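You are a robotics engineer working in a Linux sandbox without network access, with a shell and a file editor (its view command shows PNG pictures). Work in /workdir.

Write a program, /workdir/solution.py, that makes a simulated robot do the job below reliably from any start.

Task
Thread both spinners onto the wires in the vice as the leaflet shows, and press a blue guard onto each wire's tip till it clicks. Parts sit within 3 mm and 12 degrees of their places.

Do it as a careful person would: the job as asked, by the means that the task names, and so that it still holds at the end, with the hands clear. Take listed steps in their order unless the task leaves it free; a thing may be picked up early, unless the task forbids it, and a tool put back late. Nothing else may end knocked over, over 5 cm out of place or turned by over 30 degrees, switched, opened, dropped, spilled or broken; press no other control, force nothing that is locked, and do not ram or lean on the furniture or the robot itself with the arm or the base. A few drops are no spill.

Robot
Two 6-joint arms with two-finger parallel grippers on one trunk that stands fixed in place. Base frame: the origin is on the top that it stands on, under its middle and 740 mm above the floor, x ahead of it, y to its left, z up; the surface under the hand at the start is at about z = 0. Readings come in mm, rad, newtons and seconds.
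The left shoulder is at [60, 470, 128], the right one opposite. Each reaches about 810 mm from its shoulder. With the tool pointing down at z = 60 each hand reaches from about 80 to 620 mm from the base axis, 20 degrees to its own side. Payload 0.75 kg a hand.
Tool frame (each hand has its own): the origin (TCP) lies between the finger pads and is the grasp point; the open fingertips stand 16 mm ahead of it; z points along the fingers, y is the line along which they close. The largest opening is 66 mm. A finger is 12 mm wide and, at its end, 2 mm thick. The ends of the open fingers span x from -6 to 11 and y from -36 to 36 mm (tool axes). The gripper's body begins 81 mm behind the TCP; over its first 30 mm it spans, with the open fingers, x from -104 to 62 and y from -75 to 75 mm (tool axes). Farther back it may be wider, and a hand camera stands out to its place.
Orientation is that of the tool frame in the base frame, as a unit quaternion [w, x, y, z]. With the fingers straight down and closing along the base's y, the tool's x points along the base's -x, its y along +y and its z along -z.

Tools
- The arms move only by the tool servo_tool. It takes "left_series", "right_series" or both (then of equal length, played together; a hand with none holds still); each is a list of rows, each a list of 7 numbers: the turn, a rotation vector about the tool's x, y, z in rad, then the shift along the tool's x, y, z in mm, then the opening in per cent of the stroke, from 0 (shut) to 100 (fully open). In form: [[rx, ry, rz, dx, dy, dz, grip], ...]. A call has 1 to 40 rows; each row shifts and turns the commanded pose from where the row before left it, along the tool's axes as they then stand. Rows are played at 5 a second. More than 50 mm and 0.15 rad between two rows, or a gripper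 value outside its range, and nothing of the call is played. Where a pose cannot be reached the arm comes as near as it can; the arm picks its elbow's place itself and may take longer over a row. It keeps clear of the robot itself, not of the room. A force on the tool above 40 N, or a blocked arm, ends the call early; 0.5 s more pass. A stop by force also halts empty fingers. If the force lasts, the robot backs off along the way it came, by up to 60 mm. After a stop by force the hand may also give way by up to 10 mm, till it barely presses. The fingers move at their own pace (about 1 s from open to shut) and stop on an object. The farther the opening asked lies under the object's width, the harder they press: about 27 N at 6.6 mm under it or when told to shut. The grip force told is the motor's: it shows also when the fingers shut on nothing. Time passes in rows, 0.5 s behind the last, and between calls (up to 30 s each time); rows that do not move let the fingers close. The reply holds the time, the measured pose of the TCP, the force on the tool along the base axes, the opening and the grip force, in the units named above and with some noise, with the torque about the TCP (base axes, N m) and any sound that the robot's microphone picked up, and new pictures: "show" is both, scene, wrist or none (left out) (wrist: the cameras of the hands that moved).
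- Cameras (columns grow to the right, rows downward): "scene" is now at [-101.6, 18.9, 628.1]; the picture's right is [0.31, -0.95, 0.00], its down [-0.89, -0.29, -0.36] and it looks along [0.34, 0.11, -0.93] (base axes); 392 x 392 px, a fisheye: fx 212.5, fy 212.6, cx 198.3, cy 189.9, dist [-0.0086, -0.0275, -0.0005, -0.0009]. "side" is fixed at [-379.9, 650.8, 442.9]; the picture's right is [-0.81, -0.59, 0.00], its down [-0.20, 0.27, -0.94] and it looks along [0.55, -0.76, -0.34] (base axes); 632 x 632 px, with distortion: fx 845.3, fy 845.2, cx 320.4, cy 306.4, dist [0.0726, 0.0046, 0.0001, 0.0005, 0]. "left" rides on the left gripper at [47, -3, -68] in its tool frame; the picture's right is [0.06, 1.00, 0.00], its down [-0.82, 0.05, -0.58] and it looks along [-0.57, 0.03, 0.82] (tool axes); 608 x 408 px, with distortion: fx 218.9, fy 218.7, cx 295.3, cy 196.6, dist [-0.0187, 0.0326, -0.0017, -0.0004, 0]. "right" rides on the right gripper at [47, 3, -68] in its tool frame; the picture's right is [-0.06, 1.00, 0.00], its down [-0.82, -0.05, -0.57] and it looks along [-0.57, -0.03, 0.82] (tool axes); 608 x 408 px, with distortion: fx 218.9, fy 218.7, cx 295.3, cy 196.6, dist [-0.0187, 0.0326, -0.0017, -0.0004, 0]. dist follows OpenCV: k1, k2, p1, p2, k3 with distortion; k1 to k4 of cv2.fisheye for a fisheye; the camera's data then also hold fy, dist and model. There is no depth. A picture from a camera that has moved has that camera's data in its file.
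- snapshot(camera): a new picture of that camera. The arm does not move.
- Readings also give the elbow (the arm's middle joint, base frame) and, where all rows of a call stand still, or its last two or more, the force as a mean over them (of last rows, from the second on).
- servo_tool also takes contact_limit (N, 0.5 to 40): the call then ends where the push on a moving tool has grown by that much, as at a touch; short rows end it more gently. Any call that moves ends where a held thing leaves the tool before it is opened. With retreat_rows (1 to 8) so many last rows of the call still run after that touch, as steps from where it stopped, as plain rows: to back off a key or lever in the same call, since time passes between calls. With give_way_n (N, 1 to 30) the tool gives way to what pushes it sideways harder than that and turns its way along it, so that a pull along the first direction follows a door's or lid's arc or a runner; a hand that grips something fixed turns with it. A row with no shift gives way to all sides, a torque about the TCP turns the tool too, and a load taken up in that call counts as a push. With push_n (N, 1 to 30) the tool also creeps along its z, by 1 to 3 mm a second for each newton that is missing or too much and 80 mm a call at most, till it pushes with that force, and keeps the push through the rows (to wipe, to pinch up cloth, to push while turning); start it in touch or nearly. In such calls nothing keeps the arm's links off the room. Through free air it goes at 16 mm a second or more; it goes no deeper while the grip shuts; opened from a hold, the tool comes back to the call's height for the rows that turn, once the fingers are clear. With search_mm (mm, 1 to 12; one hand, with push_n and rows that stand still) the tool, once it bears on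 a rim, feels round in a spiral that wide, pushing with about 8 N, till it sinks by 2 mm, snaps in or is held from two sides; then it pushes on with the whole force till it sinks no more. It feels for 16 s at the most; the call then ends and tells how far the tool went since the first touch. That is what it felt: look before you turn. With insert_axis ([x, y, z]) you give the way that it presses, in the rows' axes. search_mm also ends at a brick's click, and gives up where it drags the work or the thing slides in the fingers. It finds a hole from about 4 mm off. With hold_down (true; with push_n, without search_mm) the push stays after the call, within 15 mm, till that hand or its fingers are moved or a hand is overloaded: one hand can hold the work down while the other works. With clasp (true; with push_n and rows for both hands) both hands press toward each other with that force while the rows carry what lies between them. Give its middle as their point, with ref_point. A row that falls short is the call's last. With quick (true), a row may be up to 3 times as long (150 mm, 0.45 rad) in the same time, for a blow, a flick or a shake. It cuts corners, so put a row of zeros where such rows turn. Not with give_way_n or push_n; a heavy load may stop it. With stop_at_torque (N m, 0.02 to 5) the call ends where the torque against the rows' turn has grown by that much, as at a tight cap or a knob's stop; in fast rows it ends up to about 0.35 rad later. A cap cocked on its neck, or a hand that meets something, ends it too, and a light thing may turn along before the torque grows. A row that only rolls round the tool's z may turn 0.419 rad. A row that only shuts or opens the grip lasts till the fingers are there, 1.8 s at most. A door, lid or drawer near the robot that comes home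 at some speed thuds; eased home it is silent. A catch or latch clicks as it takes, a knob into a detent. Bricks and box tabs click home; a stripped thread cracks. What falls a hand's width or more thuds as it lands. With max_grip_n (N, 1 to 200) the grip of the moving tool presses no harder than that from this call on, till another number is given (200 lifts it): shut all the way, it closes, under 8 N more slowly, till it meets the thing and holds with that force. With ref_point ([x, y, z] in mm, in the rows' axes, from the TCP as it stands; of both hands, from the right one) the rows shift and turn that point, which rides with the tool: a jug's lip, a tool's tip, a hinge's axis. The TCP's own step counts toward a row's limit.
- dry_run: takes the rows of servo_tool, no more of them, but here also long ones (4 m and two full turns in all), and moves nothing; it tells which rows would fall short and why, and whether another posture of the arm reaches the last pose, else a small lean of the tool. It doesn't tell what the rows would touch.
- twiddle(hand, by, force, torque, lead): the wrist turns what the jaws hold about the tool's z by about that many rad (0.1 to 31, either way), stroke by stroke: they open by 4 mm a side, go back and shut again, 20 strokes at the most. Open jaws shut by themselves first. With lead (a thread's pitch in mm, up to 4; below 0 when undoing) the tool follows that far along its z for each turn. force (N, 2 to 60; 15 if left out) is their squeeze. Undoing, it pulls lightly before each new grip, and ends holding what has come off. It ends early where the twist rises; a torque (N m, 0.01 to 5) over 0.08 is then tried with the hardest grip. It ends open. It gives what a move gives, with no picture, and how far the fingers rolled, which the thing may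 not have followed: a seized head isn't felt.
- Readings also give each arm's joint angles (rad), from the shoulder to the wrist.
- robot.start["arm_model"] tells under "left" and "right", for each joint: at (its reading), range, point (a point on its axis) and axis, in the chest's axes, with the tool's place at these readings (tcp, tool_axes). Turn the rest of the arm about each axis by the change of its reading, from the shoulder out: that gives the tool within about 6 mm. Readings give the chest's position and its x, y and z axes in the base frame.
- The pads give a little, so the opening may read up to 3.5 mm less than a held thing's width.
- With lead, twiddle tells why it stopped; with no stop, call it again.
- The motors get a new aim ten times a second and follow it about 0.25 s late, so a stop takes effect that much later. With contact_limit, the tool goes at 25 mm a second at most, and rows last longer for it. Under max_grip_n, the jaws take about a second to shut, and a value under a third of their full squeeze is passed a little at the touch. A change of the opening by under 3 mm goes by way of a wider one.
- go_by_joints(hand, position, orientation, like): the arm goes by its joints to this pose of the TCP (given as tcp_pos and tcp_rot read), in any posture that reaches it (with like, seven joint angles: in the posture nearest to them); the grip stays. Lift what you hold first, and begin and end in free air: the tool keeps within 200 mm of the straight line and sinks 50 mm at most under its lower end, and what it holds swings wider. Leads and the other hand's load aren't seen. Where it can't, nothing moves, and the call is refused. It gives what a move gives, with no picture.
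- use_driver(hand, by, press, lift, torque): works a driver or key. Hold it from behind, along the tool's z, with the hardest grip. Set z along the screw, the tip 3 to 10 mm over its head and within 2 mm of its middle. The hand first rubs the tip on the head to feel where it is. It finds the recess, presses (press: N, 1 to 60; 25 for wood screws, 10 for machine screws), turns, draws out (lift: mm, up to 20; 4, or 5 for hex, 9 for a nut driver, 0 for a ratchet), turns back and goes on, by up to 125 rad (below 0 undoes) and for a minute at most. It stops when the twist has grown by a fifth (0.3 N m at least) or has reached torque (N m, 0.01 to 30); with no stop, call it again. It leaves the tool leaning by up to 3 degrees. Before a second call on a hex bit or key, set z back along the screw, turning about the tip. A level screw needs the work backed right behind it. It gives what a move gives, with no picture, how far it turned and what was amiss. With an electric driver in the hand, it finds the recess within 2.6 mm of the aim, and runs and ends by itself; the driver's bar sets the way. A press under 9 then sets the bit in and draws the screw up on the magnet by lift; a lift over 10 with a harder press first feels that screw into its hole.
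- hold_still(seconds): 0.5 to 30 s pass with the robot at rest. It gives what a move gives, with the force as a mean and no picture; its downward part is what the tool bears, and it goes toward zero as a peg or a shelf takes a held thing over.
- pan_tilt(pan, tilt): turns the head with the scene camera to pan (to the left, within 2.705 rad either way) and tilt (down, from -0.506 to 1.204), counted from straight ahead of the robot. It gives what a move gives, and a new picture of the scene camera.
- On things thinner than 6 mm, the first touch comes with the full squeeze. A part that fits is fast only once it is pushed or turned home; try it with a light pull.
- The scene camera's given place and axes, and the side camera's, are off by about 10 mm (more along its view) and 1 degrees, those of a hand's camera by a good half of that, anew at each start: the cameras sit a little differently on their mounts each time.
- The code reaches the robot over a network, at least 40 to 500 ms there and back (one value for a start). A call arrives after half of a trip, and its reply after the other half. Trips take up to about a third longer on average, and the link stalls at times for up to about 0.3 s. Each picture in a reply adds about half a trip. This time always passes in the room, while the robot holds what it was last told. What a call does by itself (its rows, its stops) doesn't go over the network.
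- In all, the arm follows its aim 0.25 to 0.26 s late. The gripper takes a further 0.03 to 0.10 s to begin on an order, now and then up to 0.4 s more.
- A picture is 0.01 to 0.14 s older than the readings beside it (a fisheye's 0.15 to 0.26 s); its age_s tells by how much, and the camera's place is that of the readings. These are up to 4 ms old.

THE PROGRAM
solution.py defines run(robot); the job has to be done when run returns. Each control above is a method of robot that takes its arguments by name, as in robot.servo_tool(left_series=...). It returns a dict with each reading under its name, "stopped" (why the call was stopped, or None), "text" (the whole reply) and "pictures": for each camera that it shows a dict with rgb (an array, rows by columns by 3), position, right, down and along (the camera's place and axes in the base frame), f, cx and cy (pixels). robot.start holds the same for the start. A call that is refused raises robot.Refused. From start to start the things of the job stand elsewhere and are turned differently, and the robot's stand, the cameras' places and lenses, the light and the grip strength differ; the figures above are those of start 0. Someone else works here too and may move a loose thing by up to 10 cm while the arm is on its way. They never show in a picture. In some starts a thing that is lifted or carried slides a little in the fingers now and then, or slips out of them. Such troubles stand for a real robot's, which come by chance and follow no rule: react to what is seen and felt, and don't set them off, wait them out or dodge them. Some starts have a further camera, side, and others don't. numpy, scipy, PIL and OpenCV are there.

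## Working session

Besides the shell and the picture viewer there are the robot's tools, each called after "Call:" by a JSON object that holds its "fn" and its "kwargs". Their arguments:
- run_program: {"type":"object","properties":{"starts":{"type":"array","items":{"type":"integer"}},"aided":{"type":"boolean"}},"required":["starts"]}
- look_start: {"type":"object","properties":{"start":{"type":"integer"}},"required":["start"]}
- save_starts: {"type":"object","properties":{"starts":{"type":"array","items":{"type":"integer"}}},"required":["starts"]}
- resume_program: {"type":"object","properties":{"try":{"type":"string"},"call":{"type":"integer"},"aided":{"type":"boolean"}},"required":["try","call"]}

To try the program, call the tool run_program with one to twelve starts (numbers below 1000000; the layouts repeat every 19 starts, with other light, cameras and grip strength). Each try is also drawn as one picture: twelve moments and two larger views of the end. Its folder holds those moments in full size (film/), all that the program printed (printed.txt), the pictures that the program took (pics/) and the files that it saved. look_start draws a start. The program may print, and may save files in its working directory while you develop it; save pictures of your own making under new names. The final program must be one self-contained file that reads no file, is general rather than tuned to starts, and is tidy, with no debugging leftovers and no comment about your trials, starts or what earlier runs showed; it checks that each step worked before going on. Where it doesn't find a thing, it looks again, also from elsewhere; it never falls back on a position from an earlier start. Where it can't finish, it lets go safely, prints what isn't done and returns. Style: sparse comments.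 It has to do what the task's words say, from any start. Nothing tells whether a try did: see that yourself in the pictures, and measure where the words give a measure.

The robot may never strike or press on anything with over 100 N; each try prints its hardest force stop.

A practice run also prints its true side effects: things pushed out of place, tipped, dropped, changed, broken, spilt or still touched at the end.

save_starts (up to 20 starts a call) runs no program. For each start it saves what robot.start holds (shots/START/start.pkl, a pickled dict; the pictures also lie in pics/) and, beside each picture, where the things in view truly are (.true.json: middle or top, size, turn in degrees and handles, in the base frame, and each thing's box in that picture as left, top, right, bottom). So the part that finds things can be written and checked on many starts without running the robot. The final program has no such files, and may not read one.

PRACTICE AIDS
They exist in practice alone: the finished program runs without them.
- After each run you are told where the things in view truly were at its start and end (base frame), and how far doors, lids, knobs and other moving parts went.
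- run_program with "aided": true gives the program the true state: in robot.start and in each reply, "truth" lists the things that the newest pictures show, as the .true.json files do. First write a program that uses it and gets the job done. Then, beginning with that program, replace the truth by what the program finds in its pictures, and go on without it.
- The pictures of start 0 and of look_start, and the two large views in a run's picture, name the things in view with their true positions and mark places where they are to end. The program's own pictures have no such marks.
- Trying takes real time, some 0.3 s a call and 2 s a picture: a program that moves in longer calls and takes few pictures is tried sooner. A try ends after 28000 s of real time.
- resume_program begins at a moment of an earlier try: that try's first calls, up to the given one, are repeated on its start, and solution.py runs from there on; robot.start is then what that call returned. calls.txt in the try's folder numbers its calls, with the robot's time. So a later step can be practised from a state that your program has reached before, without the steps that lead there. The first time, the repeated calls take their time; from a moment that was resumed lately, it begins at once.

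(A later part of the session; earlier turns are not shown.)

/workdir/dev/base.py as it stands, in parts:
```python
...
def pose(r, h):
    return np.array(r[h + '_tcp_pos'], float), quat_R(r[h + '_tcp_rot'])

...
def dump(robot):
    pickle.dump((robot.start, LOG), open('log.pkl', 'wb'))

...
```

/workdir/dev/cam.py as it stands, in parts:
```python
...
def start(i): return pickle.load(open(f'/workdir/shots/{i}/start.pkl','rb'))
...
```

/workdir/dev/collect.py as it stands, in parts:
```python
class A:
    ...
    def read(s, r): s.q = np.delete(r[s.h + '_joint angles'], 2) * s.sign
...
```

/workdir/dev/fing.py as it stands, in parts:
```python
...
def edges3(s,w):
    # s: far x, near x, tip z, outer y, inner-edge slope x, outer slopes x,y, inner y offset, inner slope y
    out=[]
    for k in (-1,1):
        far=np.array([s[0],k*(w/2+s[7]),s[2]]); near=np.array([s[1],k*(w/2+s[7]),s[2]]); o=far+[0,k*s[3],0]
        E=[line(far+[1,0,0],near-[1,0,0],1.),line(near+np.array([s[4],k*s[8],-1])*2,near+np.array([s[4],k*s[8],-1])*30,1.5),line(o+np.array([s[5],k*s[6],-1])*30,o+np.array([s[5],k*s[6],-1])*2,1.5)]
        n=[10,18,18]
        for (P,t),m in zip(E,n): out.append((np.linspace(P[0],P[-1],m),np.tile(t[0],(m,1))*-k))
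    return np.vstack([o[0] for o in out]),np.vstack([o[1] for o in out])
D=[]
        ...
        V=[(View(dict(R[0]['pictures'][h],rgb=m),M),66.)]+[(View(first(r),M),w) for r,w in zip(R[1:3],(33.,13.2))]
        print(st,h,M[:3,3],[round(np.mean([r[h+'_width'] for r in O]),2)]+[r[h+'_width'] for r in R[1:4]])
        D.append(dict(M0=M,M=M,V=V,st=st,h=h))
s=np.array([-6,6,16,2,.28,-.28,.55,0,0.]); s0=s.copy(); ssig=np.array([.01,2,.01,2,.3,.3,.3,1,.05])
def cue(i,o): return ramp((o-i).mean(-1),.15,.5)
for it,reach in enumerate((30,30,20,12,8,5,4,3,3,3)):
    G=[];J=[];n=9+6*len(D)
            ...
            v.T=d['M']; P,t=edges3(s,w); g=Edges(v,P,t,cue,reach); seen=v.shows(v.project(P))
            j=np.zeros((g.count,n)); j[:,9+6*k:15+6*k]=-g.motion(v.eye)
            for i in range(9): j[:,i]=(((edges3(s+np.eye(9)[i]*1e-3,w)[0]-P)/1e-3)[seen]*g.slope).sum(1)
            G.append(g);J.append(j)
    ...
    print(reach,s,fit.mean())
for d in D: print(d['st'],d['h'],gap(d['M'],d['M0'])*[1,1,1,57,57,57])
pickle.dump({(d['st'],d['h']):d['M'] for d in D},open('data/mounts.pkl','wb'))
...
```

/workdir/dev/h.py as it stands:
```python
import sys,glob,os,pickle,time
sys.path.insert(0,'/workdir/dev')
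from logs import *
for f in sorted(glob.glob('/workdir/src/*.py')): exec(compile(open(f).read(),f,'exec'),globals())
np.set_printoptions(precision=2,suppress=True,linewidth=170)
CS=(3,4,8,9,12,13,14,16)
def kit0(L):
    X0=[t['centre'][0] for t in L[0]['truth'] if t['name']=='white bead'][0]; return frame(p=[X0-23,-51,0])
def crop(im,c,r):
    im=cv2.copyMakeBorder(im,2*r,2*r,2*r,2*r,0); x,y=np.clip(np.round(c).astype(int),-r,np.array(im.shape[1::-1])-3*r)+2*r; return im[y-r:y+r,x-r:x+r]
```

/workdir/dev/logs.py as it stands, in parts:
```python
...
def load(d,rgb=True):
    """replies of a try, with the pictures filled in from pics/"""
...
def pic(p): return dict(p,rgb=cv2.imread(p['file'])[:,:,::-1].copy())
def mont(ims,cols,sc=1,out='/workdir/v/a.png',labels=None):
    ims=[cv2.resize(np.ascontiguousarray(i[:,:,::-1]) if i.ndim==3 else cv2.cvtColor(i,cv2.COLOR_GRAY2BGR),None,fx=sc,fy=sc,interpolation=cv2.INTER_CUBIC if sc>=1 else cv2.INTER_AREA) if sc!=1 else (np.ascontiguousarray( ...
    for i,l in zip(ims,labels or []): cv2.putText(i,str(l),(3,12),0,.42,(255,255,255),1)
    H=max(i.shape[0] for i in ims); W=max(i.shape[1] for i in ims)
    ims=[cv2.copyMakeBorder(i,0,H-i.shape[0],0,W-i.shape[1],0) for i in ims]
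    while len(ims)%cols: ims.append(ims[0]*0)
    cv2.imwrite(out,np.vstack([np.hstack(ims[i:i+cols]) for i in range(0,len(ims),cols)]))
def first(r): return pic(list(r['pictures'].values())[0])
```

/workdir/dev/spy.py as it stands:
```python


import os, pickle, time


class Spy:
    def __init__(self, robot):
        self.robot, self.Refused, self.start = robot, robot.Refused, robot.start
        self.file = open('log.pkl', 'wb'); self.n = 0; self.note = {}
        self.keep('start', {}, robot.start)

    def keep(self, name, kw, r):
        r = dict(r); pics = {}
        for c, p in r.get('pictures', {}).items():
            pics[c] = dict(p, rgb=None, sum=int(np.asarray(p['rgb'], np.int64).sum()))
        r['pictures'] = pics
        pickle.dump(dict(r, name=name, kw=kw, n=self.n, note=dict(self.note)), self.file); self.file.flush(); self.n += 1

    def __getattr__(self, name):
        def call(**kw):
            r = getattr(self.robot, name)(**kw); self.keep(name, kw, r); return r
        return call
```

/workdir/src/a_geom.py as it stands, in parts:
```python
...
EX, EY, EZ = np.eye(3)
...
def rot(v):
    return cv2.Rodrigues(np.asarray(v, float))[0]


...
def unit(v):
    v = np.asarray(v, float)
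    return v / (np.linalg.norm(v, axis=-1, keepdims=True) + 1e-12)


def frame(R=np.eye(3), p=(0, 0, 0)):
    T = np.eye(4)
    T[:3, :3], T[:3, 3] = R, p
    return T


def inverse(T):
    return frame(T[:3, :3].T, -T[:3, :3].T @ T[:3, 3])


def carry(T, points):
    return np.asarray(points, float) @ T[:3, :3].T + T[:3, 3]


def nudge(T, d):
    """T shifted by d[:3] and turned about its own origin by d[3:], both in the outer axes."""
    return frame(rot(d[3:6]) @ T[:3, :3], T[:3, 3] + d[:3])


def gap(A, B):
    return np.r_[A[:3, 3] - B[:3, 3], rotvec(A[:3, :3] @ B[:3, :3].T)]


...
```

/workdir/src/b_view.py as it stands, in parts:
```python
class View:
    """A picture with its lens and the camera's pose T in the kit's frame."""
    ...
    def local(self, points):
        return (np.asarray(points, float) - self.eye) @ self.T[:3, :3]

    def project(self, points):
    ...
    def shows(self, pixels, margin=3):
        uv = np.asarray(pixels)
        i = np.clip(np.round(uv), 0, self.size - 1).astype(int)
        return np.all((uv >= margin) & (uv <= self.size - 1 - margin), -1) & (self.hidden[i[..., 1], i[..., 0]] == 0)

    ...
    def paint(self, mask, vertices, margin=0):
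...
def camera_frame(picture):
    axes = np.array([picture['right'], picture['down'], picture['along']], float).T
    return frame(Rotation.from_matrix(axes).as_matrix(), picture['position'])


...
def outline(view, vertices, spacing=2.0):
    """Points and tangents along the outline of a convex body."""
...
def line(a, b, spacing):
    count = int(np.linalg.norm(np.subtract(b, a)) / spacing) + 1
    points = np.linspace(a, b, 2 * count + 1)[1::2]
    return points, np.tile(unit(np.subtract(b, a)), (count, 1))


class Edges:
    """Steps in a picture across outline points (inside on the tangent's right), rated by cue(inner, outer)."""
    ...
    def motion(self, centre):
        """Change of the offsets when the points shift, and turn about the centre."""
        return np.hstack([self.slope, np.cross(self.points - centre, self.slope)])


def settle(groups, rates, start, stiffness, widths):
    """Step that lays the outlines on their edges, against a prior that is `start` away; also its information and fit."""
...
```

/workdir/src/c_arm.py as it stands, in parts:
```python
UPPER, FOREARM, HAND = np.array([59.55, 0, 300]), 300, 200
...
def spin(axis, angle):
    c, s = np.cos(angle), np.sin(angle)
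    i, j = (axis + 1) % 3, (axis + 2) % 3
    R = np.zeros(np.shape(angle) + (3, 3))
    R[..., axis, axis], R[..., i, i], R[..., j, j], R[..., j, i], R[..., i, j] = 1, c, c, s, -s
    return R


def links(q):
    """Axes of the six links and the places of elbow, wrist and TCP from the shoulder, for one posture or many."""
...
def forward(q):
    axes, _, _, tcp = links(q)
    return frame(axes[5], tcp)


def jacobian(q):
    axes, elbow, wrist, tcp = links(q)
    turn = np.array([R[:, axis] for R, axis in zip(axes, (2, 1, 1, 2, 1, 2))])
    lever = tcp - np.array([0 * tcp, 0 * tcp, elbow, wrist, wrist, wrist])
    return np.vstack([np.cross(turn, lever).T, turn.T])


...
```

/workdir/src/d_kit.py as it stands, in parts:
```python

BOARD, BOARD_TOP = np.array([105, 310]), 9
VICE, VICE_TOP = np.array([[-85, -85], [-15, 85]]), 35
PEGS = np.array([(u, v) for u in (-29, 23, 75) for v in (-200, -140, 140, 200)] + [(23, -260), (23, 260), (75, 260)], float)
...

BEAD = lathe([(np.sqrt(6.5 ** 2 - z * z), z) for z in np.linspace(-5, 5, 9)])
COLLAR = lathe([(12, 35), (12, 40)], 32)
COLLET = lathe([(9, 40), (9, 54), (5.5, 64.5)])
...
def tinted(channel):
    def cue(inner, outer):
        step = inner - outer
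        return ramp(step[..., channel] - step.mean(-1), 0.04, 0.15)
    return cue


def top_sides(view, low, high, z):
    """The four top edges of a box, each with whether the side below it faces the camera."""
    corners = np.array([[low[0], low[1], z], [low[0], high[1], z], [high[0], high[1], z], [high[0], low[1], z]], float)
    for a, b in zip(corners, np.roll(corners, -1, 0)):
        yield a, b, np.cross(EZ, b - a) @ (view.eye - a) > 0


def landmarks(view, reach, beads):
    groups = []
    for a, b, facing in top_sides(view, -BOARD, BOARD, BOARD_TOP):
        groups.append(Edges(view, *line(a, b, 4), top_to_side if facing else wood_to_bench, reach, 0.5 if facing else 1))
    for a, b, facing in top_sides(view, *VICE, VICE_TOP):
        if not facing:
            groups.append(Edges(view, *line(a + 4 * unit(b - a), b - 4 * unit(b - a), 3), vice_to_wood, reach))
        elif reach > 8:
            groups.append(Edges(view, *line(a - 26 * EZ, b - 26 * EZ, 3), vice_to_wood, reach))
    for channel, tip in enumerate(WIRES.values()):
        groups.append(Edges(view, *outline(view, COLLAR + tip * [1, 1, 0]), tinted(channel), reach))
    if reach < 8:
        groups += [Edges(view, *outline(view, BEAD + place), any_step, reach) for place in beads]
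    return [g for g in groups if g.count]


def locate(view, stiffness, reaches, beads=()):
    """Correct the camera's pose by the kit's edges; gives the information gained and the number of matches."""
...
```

```bash
cd /workdir && sed -i 's/line(far+\[1,0,0\],near-\[1,0,0\],1.)/line(far-[1,0,0],near+[1,0,0],1.)/; s/s=np.array(\[-6,6,16,2,.28,-.28,.55,0,0.\])/s=np.array([6,-6,16,2,-.28,.28,.55,0,0.])/; s/ssig=np.array(\[.01,2,.01,2,.3,.3,.3,1,.05\])/ssig=np.array([.01,1,.01,1,.1,.01,.2,1,.05])/' dev/fing.py && python3 -m dev.fing | tail -20
```

```text
4 [ 6.   -3.66 16.    2.48 -0.35  0.22  0.4  -0.1   0.1 ] 0.9070593934926229
3 [ 6.   -3.66 16.    2.48 -0.35  0.22  0.4  -0.1   0.1 ] 0.9074118210013559
3 [ 6.   -3.66 16.    2.49 -0.35  0.22  0.4  -0.1   0.1 ] 0.907530108870283
3 [ 6.   -3.67 16.    2.48 -0.35  0.22  0.4  -0.1   0.1 ] 0.9074990498644993
3 right [-4.07 -2.94 -1.31 -0.11 -0.59 -0.17]
3 left [-9.66 -0.75  8.36  0.24 -0.66 -0.18]
4 right [-2.83  0.22 -3.58 -0.17 -0.26 -0.43]
4 left [-12.67   0.45   4.22  -0.21  -0.43   0.12]
8 right [ 0.38 -0.16  7.01 -0.16  0.03  0.17]
8 left [ 0.37  2.68  4.45  0.05 -0.35 -0.46]
9 right [-8.73  5.17  1.51  0.03  0.04  0.11]
9 left [-5.27  2.92  0.31  0.11 -0.15 -0.18]
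12 right [ 2.33  0.75 10.36 -0.25  0.29  0.15]
12 left [-9.58  1.64 -0.21  0.41 -0.44 -0.3 ]
13 right [-6.26  0.7   2.13  0.09 -0.36  0.14]
13 left [-5.35 -2.13  6.37 -0.68 -0.12 -0.04]
14 right [-3.74  5.48  3.26 -0.47  0.18  0.46]
14 left [-3.83 -0.62 -5.03 -0.06 -0.21 -0.35]
16 right [-2.61 -1.28  0.9   0.1  -0.22 -0.12]
16 left [-0.8   4.29  2.72 -0.47 -0.16 -0.37]
```

View /workdir/v/a.png

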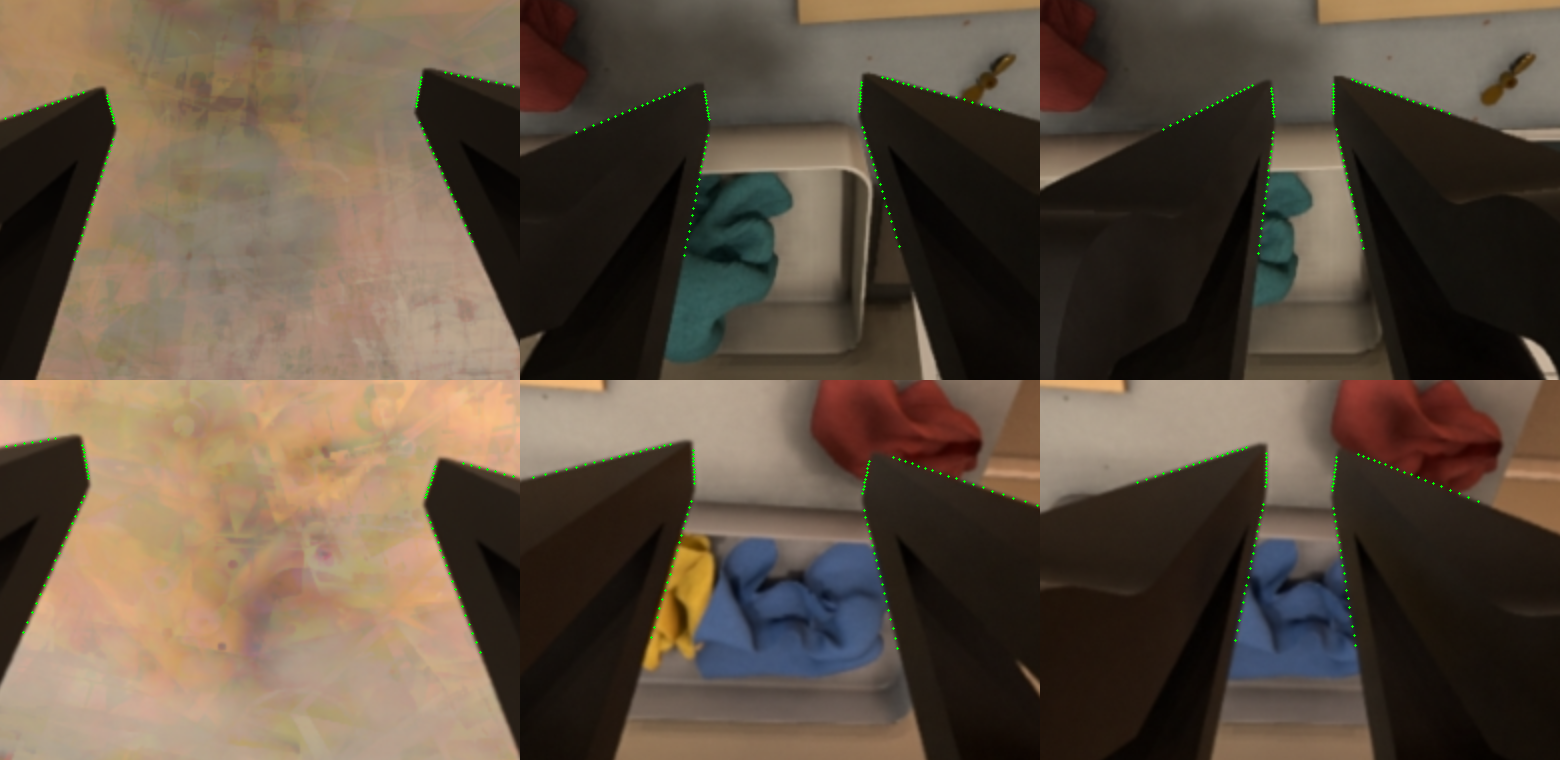

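```bash
cd /workdir && python3 - <<'E'
s=open('dev/fing.py').read()
s=s.replace("near=np.array([s[1],k*(w/2+s[7]),s[2]])","near=np.array([s[1],k*(w/2+s[9]),s[10]])")
s=s.replace("s=np.array([6,-6,16,2,-.28,.28,.55,0,0.])","s=np.array([10,0,13,2,-.35,.22,.4,0,0.1,0,13])").replace("ssig=np.array([.01,1,.01,1,.1,.01,.2,1,.05])","ssig=np.array([9,9,9,2,.3,.3,.3,1,.3,1,9])")
s=s.replace("n=9+6","n=11+6").replace("9+6*k:15+6*k","11+6*k:17+6*k").replace("range(9)","range(11)").replace("np.eye(9)","np.eye(11)").replace("st[:9]","st[:11]").replace("(30,30,20,12,8,5,4,3,3,3)","(30,30,20,12,8,5,4,3,3,3,3,3)")
s=s.replace("    print(st,h,M","    #print(st,h,M")
s=s.replace("s=np.array([10,0","""import cam
for st in range(19):
    if st in CS: continue
    r=cam.start(st)
    for h in ('right','left'):
        q=r[h+'_tcp_rot']; M=inverse(frame(Rotation.from_quat([*q[1:],q[0]]).as_matrix(),r[h+'_tcp_pos']))@camera_frame(r['pictures'][h])
        D.append(dict(M0=M,M=M,V=[(View(r['pictures'][h],M),66.)],st=st,h=h))
s=np.array([10,0""")
s=s.replace("for d in D: print(d['st'],d['h'],gap(d['M'],d['M0'])*[1,1,1,57,57,57])","G=np.array([gap(d['M'],d['M0'])*[1,1,1,57,57,57] for d in D]); print(G[0::2].mean(0),G[1::2].mean(0),G.std(0),np.abs(G).max(0),G[:16].std(0),sep='\\n')")
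open('dev/fing.py','w').write(s)
E
python3 -m dev.fing | tail -9
```

```text
3 [ 9.77 -0.08 14.87  1.74 -0.36  0.2   0.44 -0.07  0.1  -0.14 14.79] 0.8964082361302514
3 [ 9.77 -0.08 14.87  1.74 -0.36  0.2   0.44 -0.07  0.1  -0.14 14.79] 0.8964748096825584
3 [ 9.77 -0.08 14.87  1.74 -0.36  0.2   0.44 -0.07  0.1  -0.14 14.79] 0.8963023050200531
3 [ 9.77 -0.08 14.87  1.74 -0.36  0.2   0.44 -0.07  0.1  -0.14 14.79] 0.8964984878316062
[ 0.63 -0.   -0.49  0.01  0.01  0.03]
[-0.62  0.35  0.45 -0.18 -0.01 -0.04]
[4.43 3.06 4.02 0.27 0.19 0.31]
[10.03  6.62  9.2   0.7   0.45  0.73]
[4.14 2.42 4.09 0.27 0.22 0.26]
```

```bash
cd /workdir
cat >> src/c_arm.py <<'E'


def finger(side, opening):
    """Corners of a finger's tapering end, and of the block at its root."""
    tip = np.array([[10.2, 0, 16], [0.3, 0, 16], [0.3, 1.7, 16], [10.2, 1.7, 16]])
    taper = np.array([[0.2, 0.1, -1], [-0.36, 0.1, -1], [-0.36, 0.44, -1], [0.2, 0.44, -1]])
    root = [(x, y, z) for x in (-24, 23) for y, z in ((4, -32), (38, -36), (4, -62), (50, -62))]
    return [(np.array(p) + [0, opening / 2, 0]) * [1, side, 1] for p in (np.vstack([tip, tip + 62 * taper]), root)]
E
cat > dev/cal1.py <<'E'
from dev.h import *
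MM=pickle.load(open('data/mounts.pkl','rb'))
SH={'right':np.array([60,-470,128.]),'left':np.array([60,470,128.])}
def readq(r,h):
    s=1 if h=='right' else -1; q0=np.delete(r[h+'_joint angles'],2)*[s,1,1,s,1,s]; w,x,y,z=r[h+'_tcp_rot']
    T=frame(Rotation.from_quat([x,y,z,w]).as_matrix(),r[h+'_tcp_pos']-SH[h]); W=np.array([1/.06]*3+[1/.0008]*3)
    return q0+np.linalg.lstsq(np.vstack([jacobian(q0)*W[:,None],np.eye(6)/.0004]),np.r_[gap(T,forward(q0))*W,np.zeros(6)],rcond=None)[0]
def mask(v,M,w):
    for side in (-1,1):
        for P in finger(side,w): v.paint(v.hidden,carry(v.T@inverse(M),P),3)
BE=np.array([[u,v,22] for u,v in PEGS if v>0])
def model(p,q,B,M): return nudge(B,p[:6])@forward(q+p[6:12])@nudge(M,p[12:18])
def draw(v,reach=3):
    im=v.rgb.astype(np.uint8).copy(); im[v.hidden>0]//=2
    for g in landmarks(v,reach,BE):
        for p,s in zip(g.uv,(g.strength*np.exp(-.5*g.offset**2)).max(1)): cv2.circle(im,tuple(np.round(p).astype(int)),1,(0,255,0) if s>.3 else (255,0,255),-1)
    return im
if __name__=='__main__':
  OUT={};ims=[];lab=[]
  for st in CS:
    L=load('008_start%d'%st); K=kit0(L)
    for h in ('right','left'):
        B=inverse(K)@frame(p=SH[h]); M=nudge(MM[st,h],[.4,0,1.1,0,0,0]); p=np.zeros(18); P=np.diag(np.array([5,5,3,.005,.005,.005,.015,.015,.015,.04,.04,.04,1,1,1,.01,.01,.01])**2)
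        R=[r for r in L if h in r['pictures'] and r['n']>0]; R=[r for r in R if r['note']['tag']=='survey'][::-1]+[r for r in R if r['note']['tag'] not in ('survey','grip')]; out=[]
        for r in R:
            q=readq(r,h); T=model(p,q,B,M); H=np.array([gap(model(p+e*1e-5,q,B,M),T)/1e-5 for e in np.eye(18)]).T
            N=np.diag(np.array([2,2,2,.012,.012,.012])**2); C=H@P@H.T+N
            v=View(first(r),T); mask(v,M,r[h+'_width'])
            I,m=locate(v,np.linalg.inv(C),(40,24,12,6,3,3) if len(out)<2 else (16,8,4,3),BE)
            d=gap(v.T,T); lam=C@I
            z=np.linalg.solve(C,d); p=p+P@H.T@z; P=P-P@H.T@np.linalg.solve(np.eye(6)+I@C,I)@H@P
            I,m=locate(v,np.diag(np.array([5,5,5,.03,.03,.03])**-2),(3,3),BE)
            out.append(dict(n=r['n'],q=q,qc=r['note']['qc'],qprev=r['note']['qprev'],T=v.T,I=I,m=m,tag=r['note']['tag'],d=d))
            if len(out)==1: ims.append(draw(v)); lab.append((st,h,r['n']))
        OUT[st,h]=dict(B=B,M=M,obs=out); print(st,h,p[:3],p[3:12]*57.3,'m',[int(o['m']) for o in out][:14])
  pickle.dump(OUT,open('data/poses.pkl','wb')); mont(ims,4,.64,labels=lab)
E
time python3 -m dev.cal1
```

```text
3 right [ 3.47  0.01 -1.1 ] [ 0.13 -0.3   0.08  0.79  0.5   0.25 -2.39  0.38  1.62] m [377, 191, 129, 319, 183, 108, 99, 115, 253, 173, 228, 393, 113, 365]
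3 left [-0.42 -1.35  2.67] [ 0.13  0.03 -0.01 -0.1  -0.33  0.84  1.42 -0.5  -1.45] m [299, 213, 231, 161, 201, 191, 118, 178, 319, 176, 327, 224, 261, 143]
4 right [-0.76 -2.91 -1.45] [ 0.12 -0.15 -0.06 -0.52  0.47 -0.37  2.32 -0.06 -2.48] m [345, 240, 182, 345, 276, 119, 101, 112, 192, 105, 165, 155, 141, 303]
4 left [-0.42  0.15  0.96] [ 0.2  -0.    0.01  0.03  0.06  0.13  0.72 -0.02 -0.47] m [267, 198, 239, 152, 197, 187, 107, 181, 128, 300, 147, 193, 0, 74]
8 right [ 4.38 -6.26 -1.08] [ 0.43  0.21 -0.11 -0.99  0.33 -0.3   3.52  1.27 -1.03] m [479, 161, 161, 402, 275, 128, 116, 136, 288, 250, 151, 210, 116, 389]
8 left [-1.57  0.52 -0.3 ] [ 0.11 -0.08  0.04  0.31  0.26 -0.15 -0.47  0.19 -3.25] m [417, 208, 333, 269, 210, 190, 224, 200, 228, 175, 263, 335, 277, 214]
9 right [-5.17 -1.81 -1.58] [-0.07  0.   -0.07 -0.63 -0.38  0.11  1.99 -1.52  2.86] m [317, 228, 154, 341, 220, 110, 108, 126, 139, 423, 77, 259, 163, 400]
9 left [ 4.8 -0.6  0.4] [ 0.01 -0.05  0.05  0.41  0.14  0.02 -0.4   2.1  -3.57] m [216, 239, 171, 210, 197, 123, 140, 273, 293, 283, 71, 0, 210, 143]
12 right [-6.27 -3.6  -3.  ] [ 0.38 -0.19  0.02  0.13  0.6  -0.48  0.86 -2.04  2.34] m [459, 165, 166, 425, 121, 102, 96, 112, 52, 208, 83, 197, 293, 214]
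12 left [2.79 0.35 0.45] [ 0.21 -0.06  0.02  0.18  0.12 -0.22 -0.02  1.28  2.23] m [303, 206, 231, 184, 213, 207, 117, 125, 252, 160, 228, 0, 212, 242]
13 right [ 0.61 -1.95 -2.44] [ 0.29  0.17 -0.07 -0.62 -0.38  0.15  1.57  0.13 -1.27] m [356, 234, 152, 336, 222, 114, 115, 155, 148, 0, 300, 288, 220, 29]
13 left [-1.48  0.18 -0.93] [ 0.13 -0.2   0.05  0.42 -0.23  0.28 -0.96 -0.32 -4.  ] m [197, 285, 225, 199, 188, 192, 159, 276, 90, 158, 230, 160, 190, 207]
14 right [ 5.85 -4.64 -1.49] [ 0.27  0.23 -0.07 -0.62  0.02 -0.26  2.69  1.77 -2.77] m [325, 142, 167, 314, 220, 128, 114, 115, 103, 97, 370, 118, 100, 112]
14 left [-1.58 -1.95 -1.13] [ 0.33 -0.25 -0.   -0.08  0.12 -0.09  1.66  0.47 -0.39] m [299, 194, 245, 187, 192, 174, 141, 160, 167, 205, 109, 140, 123, 159]
16 right [-1.41 -4.41  0.31] [ 0.34  0.2  -0.07 -0.66  0.35  0.11  2.89 -0.91 -0.67] m [327, 143, 166, 333, 244, 126, 114, 125, 231, 174, 193, 93, 0, 193]
16 left [-0.49 -2.43  0.24] [ 0.32 -0.61 -0.03 -0.29  0.25  0.51  1.8   0.03  0.01] m [399, 204, 321, 232, 201, 207, 207, 185, 187, 204, 240, 197, 231, 146]
real	0m46.075s
user	0m45.946s
sys	0m0.272s
```

View /workdir/v/a.png

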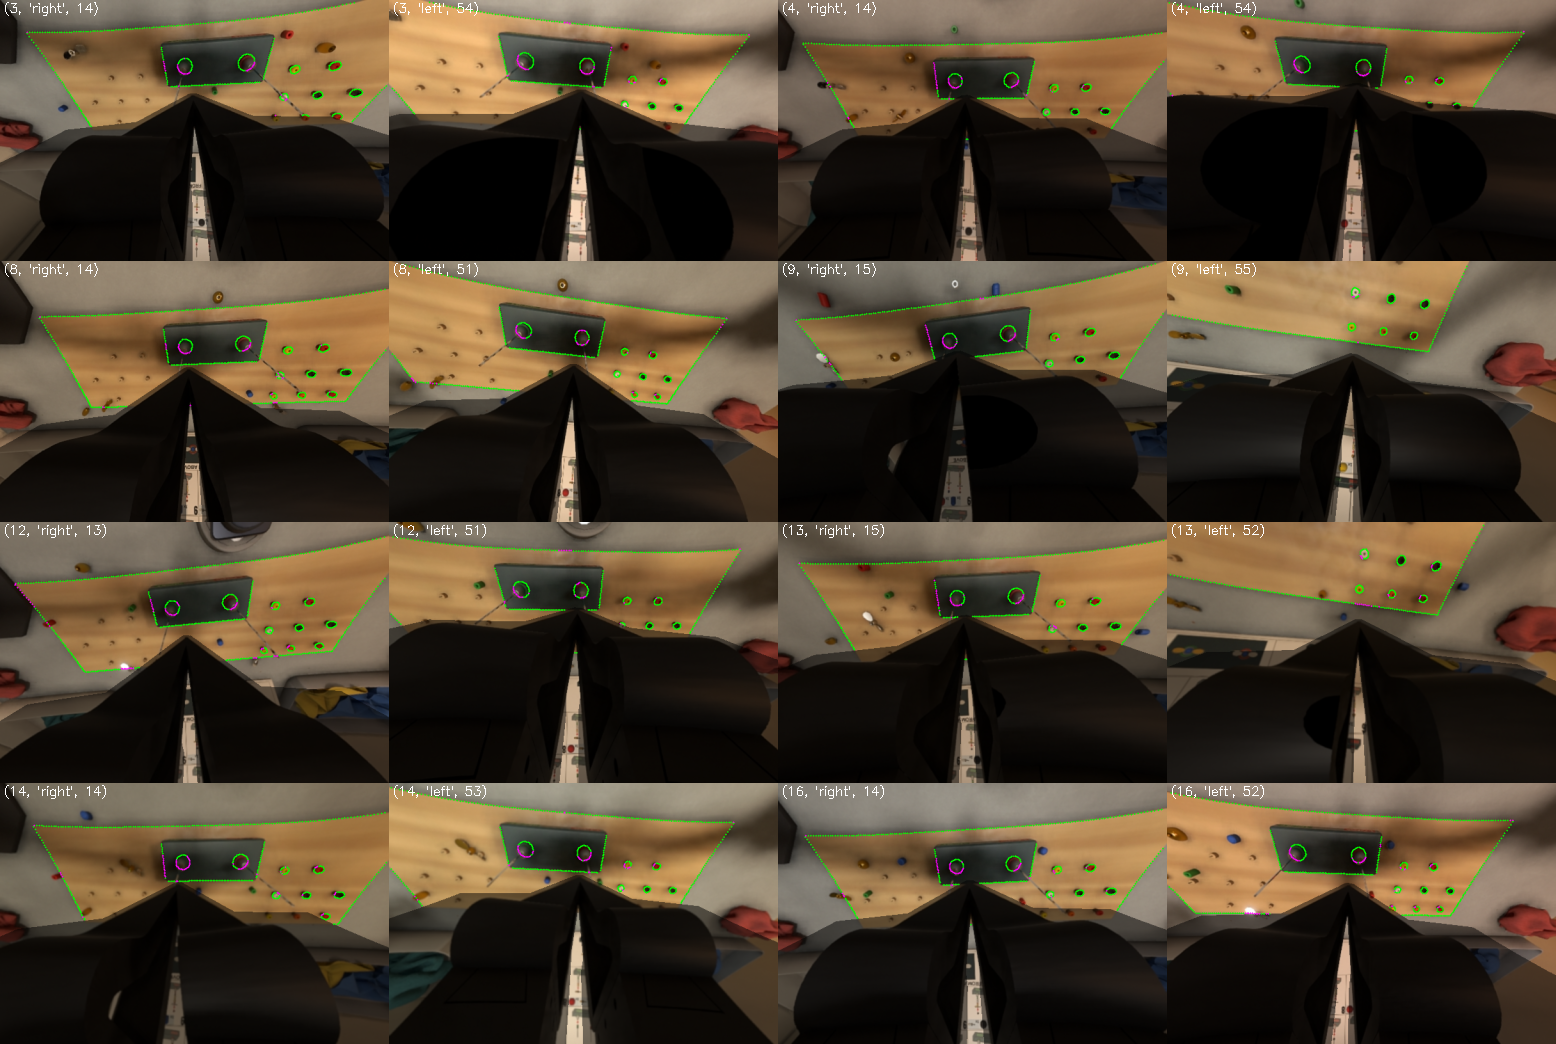

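```bash
cd /workdir && cat > dev/cal2.py <<'E'
from dev.cal1 import *
O=pickle.load(open('data/poses.pkl','rb'))
V=[]
for (st,h),d in O.items():
    L=load('008_start%d'%st)
    for o in d['obs']:
        if o['m']>200 and len(V)<1000: V.append((L[o['n']],h,d['M'],o))
print(len(V))
names='b-u b+v b+u b-v f-u f+v f+u f-v v-u v+v v+u v-v vz cLu cLv cSu cSv cr cz beadr beadz'.split()
g0=np.zeros(len(names))
def groups(v,g):
    G=[];J=[]
    def add(P,t,cue,w,rules):
        P=P+sum(g[k]*r for k,r in rules.items()); e=Edges(v,P,t,cue,2,w)
        if e.count:
            seen=v.shows(v.project(P)); j=np.zeros((e.count,len(g)))
            for k,r in rules.items(): j[:,k]=(np.broadcast_to(r,P.shape)[seen]*e.slope).sum(1)
            G.append(e);J.append(np.hstack([j,-e.motion(v.eye)]))
    for i,(a,b,f) in enumerate(top_sides(v,-BOARD,BOARD,9)): add(*line(a,b,4),top_to_side if f else wood_to_bench,1,{i+4*f:unit(np.cross(EZ,b-a))})
    for i,(a,b,f) in enumerate(top_sides(v,*VICE,VICE_TOP)):
        if not f: add(*line(a+4*unit(b-a),b-4*unit(b-a),3),vice_to_wood,1,{8+i:unit(np.cross(EZ,b-a)),12:EZ})
    for c,tip in enumerate(WIRES.values()):
        P,t=outline(v,COLLAR+tip*[1,1,0]); add(P,t,tinted(c),1,{13+2*c:EX,14+2*c:EY,17:unit((P-tip)*[1,1,0]),18:EZ})
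    for b in BE:
        P,t=outline(v,BEAD+b); add(P,t,any_step,1,{19:unit(P-b),20:EZ})
    return G,J
for it in range(5):
    A=np.eye(len(g0))*.1;bb=np.zeros(len(g0));res=[]
    for r,h,M,o in V:
        v=View(first(r),o['T']); mask(v,M,r[h+'_width']); G,J=groups(v,g0); n=len(g0)
        S=np.diag(np.r_[np.full(n,1e4),np.array([5,5,5,.03,.03,.03])**-2]); s,I,fit=settle(G,J,np.zeros(n+6),S,[.7]*4); o['T']=nudge(o['T'],s[n:])
        Jv=np.vstack(J); off=np.vstack([g.offset for g in G])-(Jv@s)[:,None]; near=np.vstack([g.strength for g in G])*np.exp(-.5*(off/.8)**2); t=near.sum(1); w=t/(t+.15); m=(near*off).sum(1)/(t+1e-9)
        I=Jv.T@(Jv*w[:,None])+np.diag(np.r_[np.zeros(n),np.diag(S)[n:]]); b=Jv.T@(w*m); X=I[:n,n:]@np.linalg.inv(I[n:,n:]); A+=I[:n,:n]-X@I[n:,:n]; bb+=b[:n]-X@b[n:]; res.append(np.sqrt((w*m*m).sum()/w.sum()))
    g0+=np.linalg.solve(A,bb); print(np.mean(res),dict(zip(names,g0.round(2).tolist())))
print(np.sqrt(np.diag(np.linalg.inv(A))))
E
time python3 -m dev.cal2
```

```text
210
0.44758783717939077 {'b-u': -0.15, 'b+v': -0.42, 'b+u': -0.52, 'b-v': -0.33, 'f-u': -0.17, 'f+v': -0.16, 'f+u': -0.37, 'f-v': -3.41, 'v-u': 0.05, 'v+v': -0.35, 'v+u': -0.57, 'v-v': -0.21, 'vz': 1.23, 'cLu': 0.03, 'cLv': 0.3, 'cSu': -0.16, 'cSv': -0.21, 'cr': -0.14, 'cz': 2.17, 'beadr': -0.19, 'beadz': 0.23}
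0.36364715924827695 {'b-u': -0.17, 'b+v': -0.52, 'b+u': -0.7, 'b-v': -0.23, 'f-u': -0.19, 'f+v': -0.19, 'f+u': -0.47, 'f-v': -3.96, 'v-u': -0.07, 'v+v': -0.54, 'v+u': -0.72, 'v-v': -0.26, 'vz': 1.79, 'cLu': -0.04, 'cLv': 0.17, 'cSu': -0.23, 'cSv': -0.32, 'cr': -0.08, 'cz': 3.6, 'beadr': -0.25, 'beadz': 0.32}
0.33527373889541007 {'b-u': -0.2, 'b+v': -0.54, 'b+u': -0.75, 'b-v': 0.04, 'f-u': -0.18, 'f+v': -0.25, 'f+u': -0.47, 'f-v': -4.3, 'v-u': -0.17, 'v+v': -0.63, 'v+u': -0.78, 'v-v': -0.27, 'vz': 2.12, 'cLu': -0.09, 'cLv': 0.02, 'cSu': -0.24, 'cSv': -0.31, 'cr': 0.0, 'cz': 4.42, 'beadr': -0.27, 'beadz': 0.37}
0.32469209763444223 {'b-u': -0.23, 'b+v': -0.55, 'b+u': -0.75, 'b-v': 0.13, 'f-u': -0.18, 'f+v': -0.26, 'f+u': -0.48, 'f-v': -4.61, 'v-u': -0.23, 'v+v': -0.67, 'v+u': -0.8, 'v-v': -0.29, 'vz': 2.26, 'cLu': -0.1, 'cLv': -0.03, 'cSu': -0.24, 'cSv': -0.32, 'cr': 0.04, 'cz': 4.73, 'beadr': -0.27, 'beadz': 0.4}
0.32212533356714723 {'b-u': -0.25, 'b+v': -0.55, 'b+u': -0.74, 'b-v': 0.14, 'f-u': -0.19, 'f+v': -0.25, 'f+u': -0.49, 'f-v': -4.76, 'v-u': -0.26, 'v+v': -0.67, 'v+u': -0.8, 'v-v': -0.32, 'vz': 2.33, 'cLu': -0.1, 'cLv': -0.04, 'cSu': -0.23, 'cSv': -0.3, 'cr': 0.06, 'cz': 4.85, 'beadr': -0.27, 'beadz': 0.42}
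[0.05 0.06 0.04 0.18 0.04 0.2  0.06 0.84 0.04 0.06 0.03 0.09 0.06 0.03 0.05 0.04 0.07 0.01 0.06 0.01 0.05]
real	0m30.891s
user	0m30.394s
sys	0m0.656s
```

```bash
cd /workdir && sed -i 's/np.array(\[105, 310\]), 9/np.array([104.6, 309.7]), 9/; s/np.array(\[\[-85, -85\], \[-15, 85\]\]), 35/np.array([[-84.6, -84.5], [-15.6, 84.5]]), 37.4/; s/lathe(\[(12, 35), (12, 40)\], 32)/lathe([(12, 39.5), (12, 45)], 32)/; s/np.sqrt(6.5 \*\* 2 - z \* z)/np.sqrt(6.35 ** 2 - z * z)/' src/d_kit.py && sed -i 's/line(a - 26 \* EZ, b - 26 \* EZ, 3)/line(a - 28 * EZ, b - 28 * EZ, 3)/' src/d_kit.py && python3 -m dev.cal1 >/dev/null && cat > dev/cal3.py <<'E'
from dev.cal1 import *
O=pickle.load(open('data/poses.pkl','rb'))
def torque(q):
    ax,el,wr,tcp=links(q); J=[]
    turn=[R[:,a] for R,a in zip(ax,(2,1,1,2,1,2))]; at=[0*el,0*el,el,wr,wr,wr]
    masses=[(1,1.5,el/2),(2,1.0,(el+wr)/2),(3,.4,wr),(5,.9,wr+ax[5]@[-5,0,75])]
    return np.array([sum(m*9.81e-3*(turn[j]@np.cross(p-at[j],-EZ)) for k,m,p in masses if k>=j) for j in range(6)])
def fit(d,terms,show=False):
    obs=[o for o in d['obs'] if o['m']>120]; B,M=d['B'],d['M']
    F=[np.hstack([np.eye(6)]+[t(o) for t,_ in terms]) for o in obs]; sig=np.r_[8,8,3,.005,.005,.005,1,1,1,.01,.01,.01,[.04]*6,*[s for _,s in terms]]
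    p=np.zeros(len(sig))
    def mod(p,o,f): return nudge(B,p[:6])@forward(o['q']+f@p[12:])@nudge(M,p[6:12])
    for it in range(3):
        A=np.diag(sig**-2.);b=-p*sig**-2.;HS=[]
        for o,f in zip(obs,F):
            T=mod(p,o,f); H=np.array([gap(mod(p+e*1e-5,o,f),T)/1e-5 for e in np.eye(len(p))]).T; r=gap(o['T'],T)
            W=np.linalg.solve(np.eye(6)+o['I']@N,o['I']); c=r@W@r; W=W/(1+c/30)*(it>0 or 1); A+=H.T@W@H; b+=H.T@W@r; HS.append((r,c))
        p=p+np.linalg.solve(A,b)
    return p,obs,HS
N=np.diag(np.array([.4,.4,.4,.002,.002,.002])**2)
grav=(lambda o:np.diag(torque(o['q']))[:,1:],[.01]*5)
back=(lambda o:np.diag(np.tanh(torque(o['q'])/.1))[:,3:],[.02]*3)
fr=(lambda o:np.diag(np.sign(o['qc']-o['qprev'])),[.01]*6)
er=(lambda o:np.diag(o['qc']-o['q']),[.5]*6)
gain=(lambda o:np.diag(o['q']-[0,0,1.5,0,1.5,0]),[.02]*6)
harm=(lambda o:np.hstack([np.diag(np.sin(o['q'])),np.diag(np.cos(o['q']))]),[.01]*12)
if __name__=='__main__':
  for name,terms in dict(none=[],grav=[grav],gb=[grav,back],gf=[grav,fr],ge=[grav,er],gg=[grav,gain],gh=[grav,harm]).items():
    R=[];C=[];PP=[]
    for k,d in O.items():
        p,obs,HS=fit(d,terms); R+=[r for (r,c),o in zip(HS,obs) if o['m']>250]; C+=[c for r,c in HS]; PP.append(p)
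    R=np.array(R)*[1,1,1,57,57,57]; PP=np.array(PP); print(name,np.median(np.abs(R),0)*1.48,np.median(C),np.percentile(C,90)); print('   mean',PP.mean(0)[18:]*1e3); print('   sd',PP.std(0)[18:]*1e3)
E
time python3 -m dev.cal3
```

```text
none [0.49 0.36 0.46 0.07 0.13 0.08] 2.244346273855985 7.267906211531644
   mean []
   sd []
grav [0.5  0.37 0.42 0.08 0.12 0.08] 2.0381886981293116 7.459154012087102
   mean [ 0.09 -1.13 -3.09 -0.57  0.03]
   sd [0.11 0.65 1.78 1.33 0.07]
gb [0.5  0.37 0.41 0.08 0.11 0.08] 2.0502077025785725 7.48374647433552
   mean [ 0.09 -1.12 -1.84  0.61  0.03 -0.51 -0.46  1.06]
   sd [0.11 0.56 2.54 2.86 0.06 0.72 0.77 2.34]
gf [0.46 0.38 0.4  0.08 0.11 0.07] 1.9948335445366094 7.35309922825636
   mean [ 0.1  -1.03 -3.33 -0.32  0.01  0.08  0.06  0.01 -0.06  0.02 -0.16]
   sd [0.12 0.59 1.85 1.71 0.08 0.36 0.27 0.27 0.27 0.2  0.32]
ge [0.46 0.35 0.42 0.07 0.11 0.07] 1.9853017164943734 7.07329289880952
   mean [  0.12  -1.02  -3.34  -0.19   0.03  12.45  10.67   1.68 -16.2   12.17  -6.46]
   sd [ 0.13  0.55  2.23  1.6   0.07 55.56 39.96 34.62 73.24 57.38 40.14]
gg [0.48 0.37 0.36 0.08 0.12 0.07] 1.8647828529711599 7.2797141271189
   mean [-1.07  0.12 -0.93 -0.96  0.01  0.6  10.68  0.92  1.01  0.55 -0.02]
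   sd [0.55 0.9  2.6  2.12 0.07 1.53 4.65 1.79 1.98 1.6  0.15]
gh [0.48 0.33 0.35 0.08 0.11 0.06] 1.8530614034554291 6.855614654799028
   mean [-0.42 -0.36 -1.53 -0.51 -0.01 -0.34  5.26  0.91  0.8  -0.34 -0.11 -0.59 -1.73 -1.07  0.43 -0.79 -0.51]
   sd [0.28 0.91 1.95 2.27 0.03 3.46 2.64 2.66 2.09 2.12 0.36 2.38 2.95 1.92 2.97 1.99 0.51]
real	1m3.614s
user	1m3.691s
sys	0m0.096s
```

```bash
cd /workdir && cat > dev/cal4.py <<'E'
from dev.cal3 import *
def chain(q,e):
    T=np.eye(4); offs=[0*EZ,0*EZ,UPPER,FOREARM*EZ,0*EZ,0*EZ]
    for j,(a,o) in enumerate(zip((2,1,1,2,1,2),offs)):
        T=T@frame(p=o); T=T@frame(rot(e[j,3:]),e[j,:3])@frame(spin(a,q[j]))
    return T@frame(p=HAND*EZ)@frame(rot(e[6,3:]),e[6,:3])
def fit2(d,S,G):
    obs=[o for o in d['obs'] if o['m']>120]; B,M=d['B'],d['M']; idx=np.flatnonzero(S); sig=np.r_[S.ravel()[idx],G]; p=np.zeros(len(sig)); n=len(idx)
    def mod(p,o):
        e=np.zeros(42); e[idx]=p[:n]; return B@chain(o['q']+o['g']*np.r_[0,p[n:]],e.reshape(7,6))@M
    for o in obs: o['g']=torque(o['q'])
    for it in range(3):
        A=np.diag(sig**-2.);b=-p*sig**-2.;HS=[]
        for o in obs:
            T=mod(p,o); r=gap(o['T'],T)
            if it<2: o['H']=np.array([gap(mod(p+e*1e-5,o),T)/1e-5 for e in np.eye(len(p))]).T
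            H=o['H']; W=np.linalg.solve(np.eye(6)+o['I']@N,o['I']); c=r@W@r; W=W/(1+c/30*(it>0)); A+=H.T@W@H; b+=H.T@W@r; HS.append((r,c))
        p=p+np.linalg.solve(A,b)
    e=np.zeros(42); e[idx]=p[:n]; return np.r_[e,p[n:]],obs,HS
base=np.zeros((7,6)); base[0]=[5,5,3,.005,.005,.03]; base[1,4]=base[2,4]=base[4,4]=base[3,5]=.04; base[6]=[1.5,1.5,1.5,.005,.005,.05]
ln=base.copy(); ln[2,[0,2]]=3; ln[3,[0,1,2]]=3; ln[6,2]=4
al=ln.copy(); al[al==0]=np.tile([2,2,2,.005,.005,.005],(7,1))[al==0]
for name,S in dict(base=base,ln=ln,al=al).items():
    R=[];C=[];PP=[]
    for k,d in O.items():
        p,obs,HS=fit2(d,S,[.005]*5); R+=[r for (r,c),o in zip(HS,obs) if o['m']>250]; C+=[c for r,c in HS]; PP.append(p)
    R=np.array(R)*[1,1,1,57,57,57]; PP=np.array(PP); print(name,np.median(np.abs(R),0)*1.48,np.median(C),np.percentile(C,90))
    u=[1,1,1,1e3,1e3,1e3]; print(np.hstack([PP.mean(0)[:42].reshape(7,6)*u,PP.std(0)[:42].reshape(7,6)*u])); print(PP.mean(0)[42:]*1e3,PP.std(0)[42:]*1e3)
E
time python3 -m dev.cal4
```

```text
base [0.49 0.37 0.42 0.08 0.12 0.08] 2.0338801377478286 7.375662753084048
[[  0.39  -1.01  -0.74   2.35  -0.6   -5.     3.78   1.25   0.6    2.33   4.7    8.27]
 [  0.     0.     0.     0.    -1.56   0.     0.     0.     0.     0.     4.41   0.  ]
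 [  0.     0.     0.     0.     4.1    0.     0.     0.     0.     0.     5.88   0.  ]
 [  0.     0.     0.     0.     0.    18.11   0.     0.     0.     0.     0.    26.33]
 [  0.     0.     0.     0.     5.13   0.     0.     0.     0.     0.    19.83   0.  ]
 [  0.     0.     0.     0.     0.     0.     0.     0.     0.     0.     0.     0.  ]
 [ -1.66   0.23  -0.93   0.46  -3.22 -16.11   0.19   0.16   0.34   1.17   1.68  38.75]]
[ 0.1  -1.08 -2.35 -0.45  0.01] [0.11 0.59 1.24 0.81 0.02]
ln [0.46 0.37 0.39 0.07 0.11 0.07] 1.9364000304532634 6.670694884331159
[[  0.45  -0.87  -1.35   2.36  -0.57  -5.53   3.79   1.33   0.57   2.31   4.81   8.53]
 [  0.     0.     0.     0.    -1.95   0.     0.     0.     0.     0.     4.25   0.  ]
 [ -0.11   0.     0.15   0.     5.64   0.     0.19   0.     0.33   0.     6.44   0.  ]
 [ -0.82   0.54   0.12   0.     0.    17.65   0.31   0.6    0.61   0.     0.    26.09]
 [  0.     0.     0.     0.     4.22   0.     0.     0.     0.     0.    19.83   0.  ]
 [  0.     0.     0.     0.     0.     0.     0.     0.     0.     0.     0.     0.  ]
 [ -1.67   0.24  -0.87   0.51  -3.34 -16.55   0.17   0.19   0.46   1.21   1.67  38.72]]
[ 0.14 -1.17 -2.27 -0.79  0.  ] [0.1  0.82 1.34 0.98 0.01]
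al [0.46 0.38 0.38 0.07 0.11 0.06] 1.783771739922583 5.948423188772652
[[  0.56  -0.85  -1.     2.33  -0.46  -5.24   3.84   1.36   0.42   2.55   4.96   9.48]
 [ -0.38   0.15  -0.44  -0.25  -1.7   -0.14   0.76   0.24   0.19   1.09   4.62   0.26]
 [ -0.06   0.15   0.22  -0.28   3.76  -0.58   0.18   0.24   0.33   0.91   5.44   1.96]
 [ -0.54   0.33   0.2   -0.61   0.52  16.98   0.43   0.54   0.5    1.31   0.37  25.7 ]
 [ -0.1   -0.01   0.09   0.84   4.21   0.26   0.46   0.3    0.22   1.68  19.9    0.4 ]
 [  0.08  -0.01  -0.18  -1.05   0.07  -0.17   0.53   0.3    0.09   0.7    0.31   0.38]
 [ -1.67   0.24  -0.73   0.51  -3.39 -16.92   0.18   0.2    0.37   1.25   1.69  38.15]]
[ 0.14 -0.97 -2.09 -1.12  0.  ] [0.13 0.85 1.07 0.95 0.01]
real	0m45.777s
user	0m45.794s
sys	0m0.116s
```

```bash
cd /workdir
cat > dev/ds.py <<'E'
from dev.cal3 import *
# smooth model poses for every picture of the dataset
OUT=[]
for (st,h),d in O.items():
    p,obs,HS=fit(d,[]); L=load('008_start%d'%st); K=kit0(L)
    for o in d['obs']:
        r=L[o['n']]; T=nudge(d['B'],p[:6])@forward(o['q']+p[12:18])@nudge(d['M'],p[6:12]); v=View(first(r),T); mask(v,d['M'],r[h+'_width'])
        locate(v,np.diag(np.array([.6,.6,.6,.0025,.0025,.0025])**-2),(4,3),BE)
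        tr=[dict(t,p=np.array(t['centre'])-K[:3,3]) for t in r['truth']]
        OUT.append(dict(st=st,h=h,n=o['n'],tag=o['tag'],T=v.T,M=d['M'],w=r[h+'_width'],pic=r['pictures'][h],truth=tr))
pickle.dump(OUT,open('data/views.pkl','wb'))
E
python3 -m dev.ds; cat >> dev/h.py <<'E'
def views(): return pickle.load(open('/workdir/data/views.pkl','rb'))
def mkview(d):
    v=View(pic(d['pic']),d['T'])
    for side in (-1,1):
        for P in finger(side,d['w']): v.paint(v.hidden,carry(v.T@inverse(d['M']),P),2)
    return v
def aim(v,p,half=16,n=128,up=None):
    """perspective-free patch looking at p, z up"""
    z=unit(p-v.eye); x=unit(np.cross(z,EZ if up is None else up)); y=np.cross(z,x); g=np.linspace(-half,half,n)
    uv=v.project(p+g[None,:,None]*x+g[:,None,None]*y).astype(np.float32)
    return np.clip(cv2.remap(v.rgb,uv,None,cv2.INTER_CUBIC),0,255).astype(np.uint8)
E
cat > dev/crops.py <<'E'
from dev.h import *
VS=views()
def best(name,k,cond=lambda t:True,per=2):
    C=[]
    for d in VS:
        v=View(dict(d['pic'],rgb=np.zeros((408,608,3))),d['T']) if any(t['name']==name for t in d['truth']) and d['w']>60 else None
        for t in d['truth']:
            if v and t['name']==name and cond(t):
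                uv=v.project(t['p']); dist=np.linalg.norm(t['p']-v.eye)
                if 40<uv[0]<570 and 35<uv[1]<(140 if abs(uv[0]-297)>45 else 300) and v.local(t['p'])[2]>0: C.append((v.local(t['p'])[2]**.5*dist**.5,d,t))
    C.sort(key=lambda c:c[0]); out=[];cnt={}
    for c in C:
        key=(c[1]['st'],tuple(c[2]['centre'])); cnt[key]=cnt.get(key,0)+1
        if cnt[key]<=per: out.append(c)
    return out[:k]
if __name__=='__main__':
    ims=[];lab=[]
    for name in sys.argv[3:]:
        B=best(name,int(sys.argv[1]))
        for dist,d,t in B:
            v=mkview(d); ims.append(aim(v,t['p'],float(sys.argv[2]),192)); lab.append('%d/%d t%d e%d d%d'%(d['st'],d['n'],t['tilt'],np.degrees(np.arcsin(unit(v.eye-t['p'])[2])),dist))
        ims+=[ims[0]*0]*(int(sys.argv[1])-len(B)); lab+=['']*(int(sys.argv[1])-len(B))
    mont(ims,8,labels=lab)
E
python3 -m dev.crops 8 18 'brass spinner body' 'silver spinner body' 'brass bell weight' 'blue tip guard' 'red sleeve' 'white bead'
```

```text
(no output)
```

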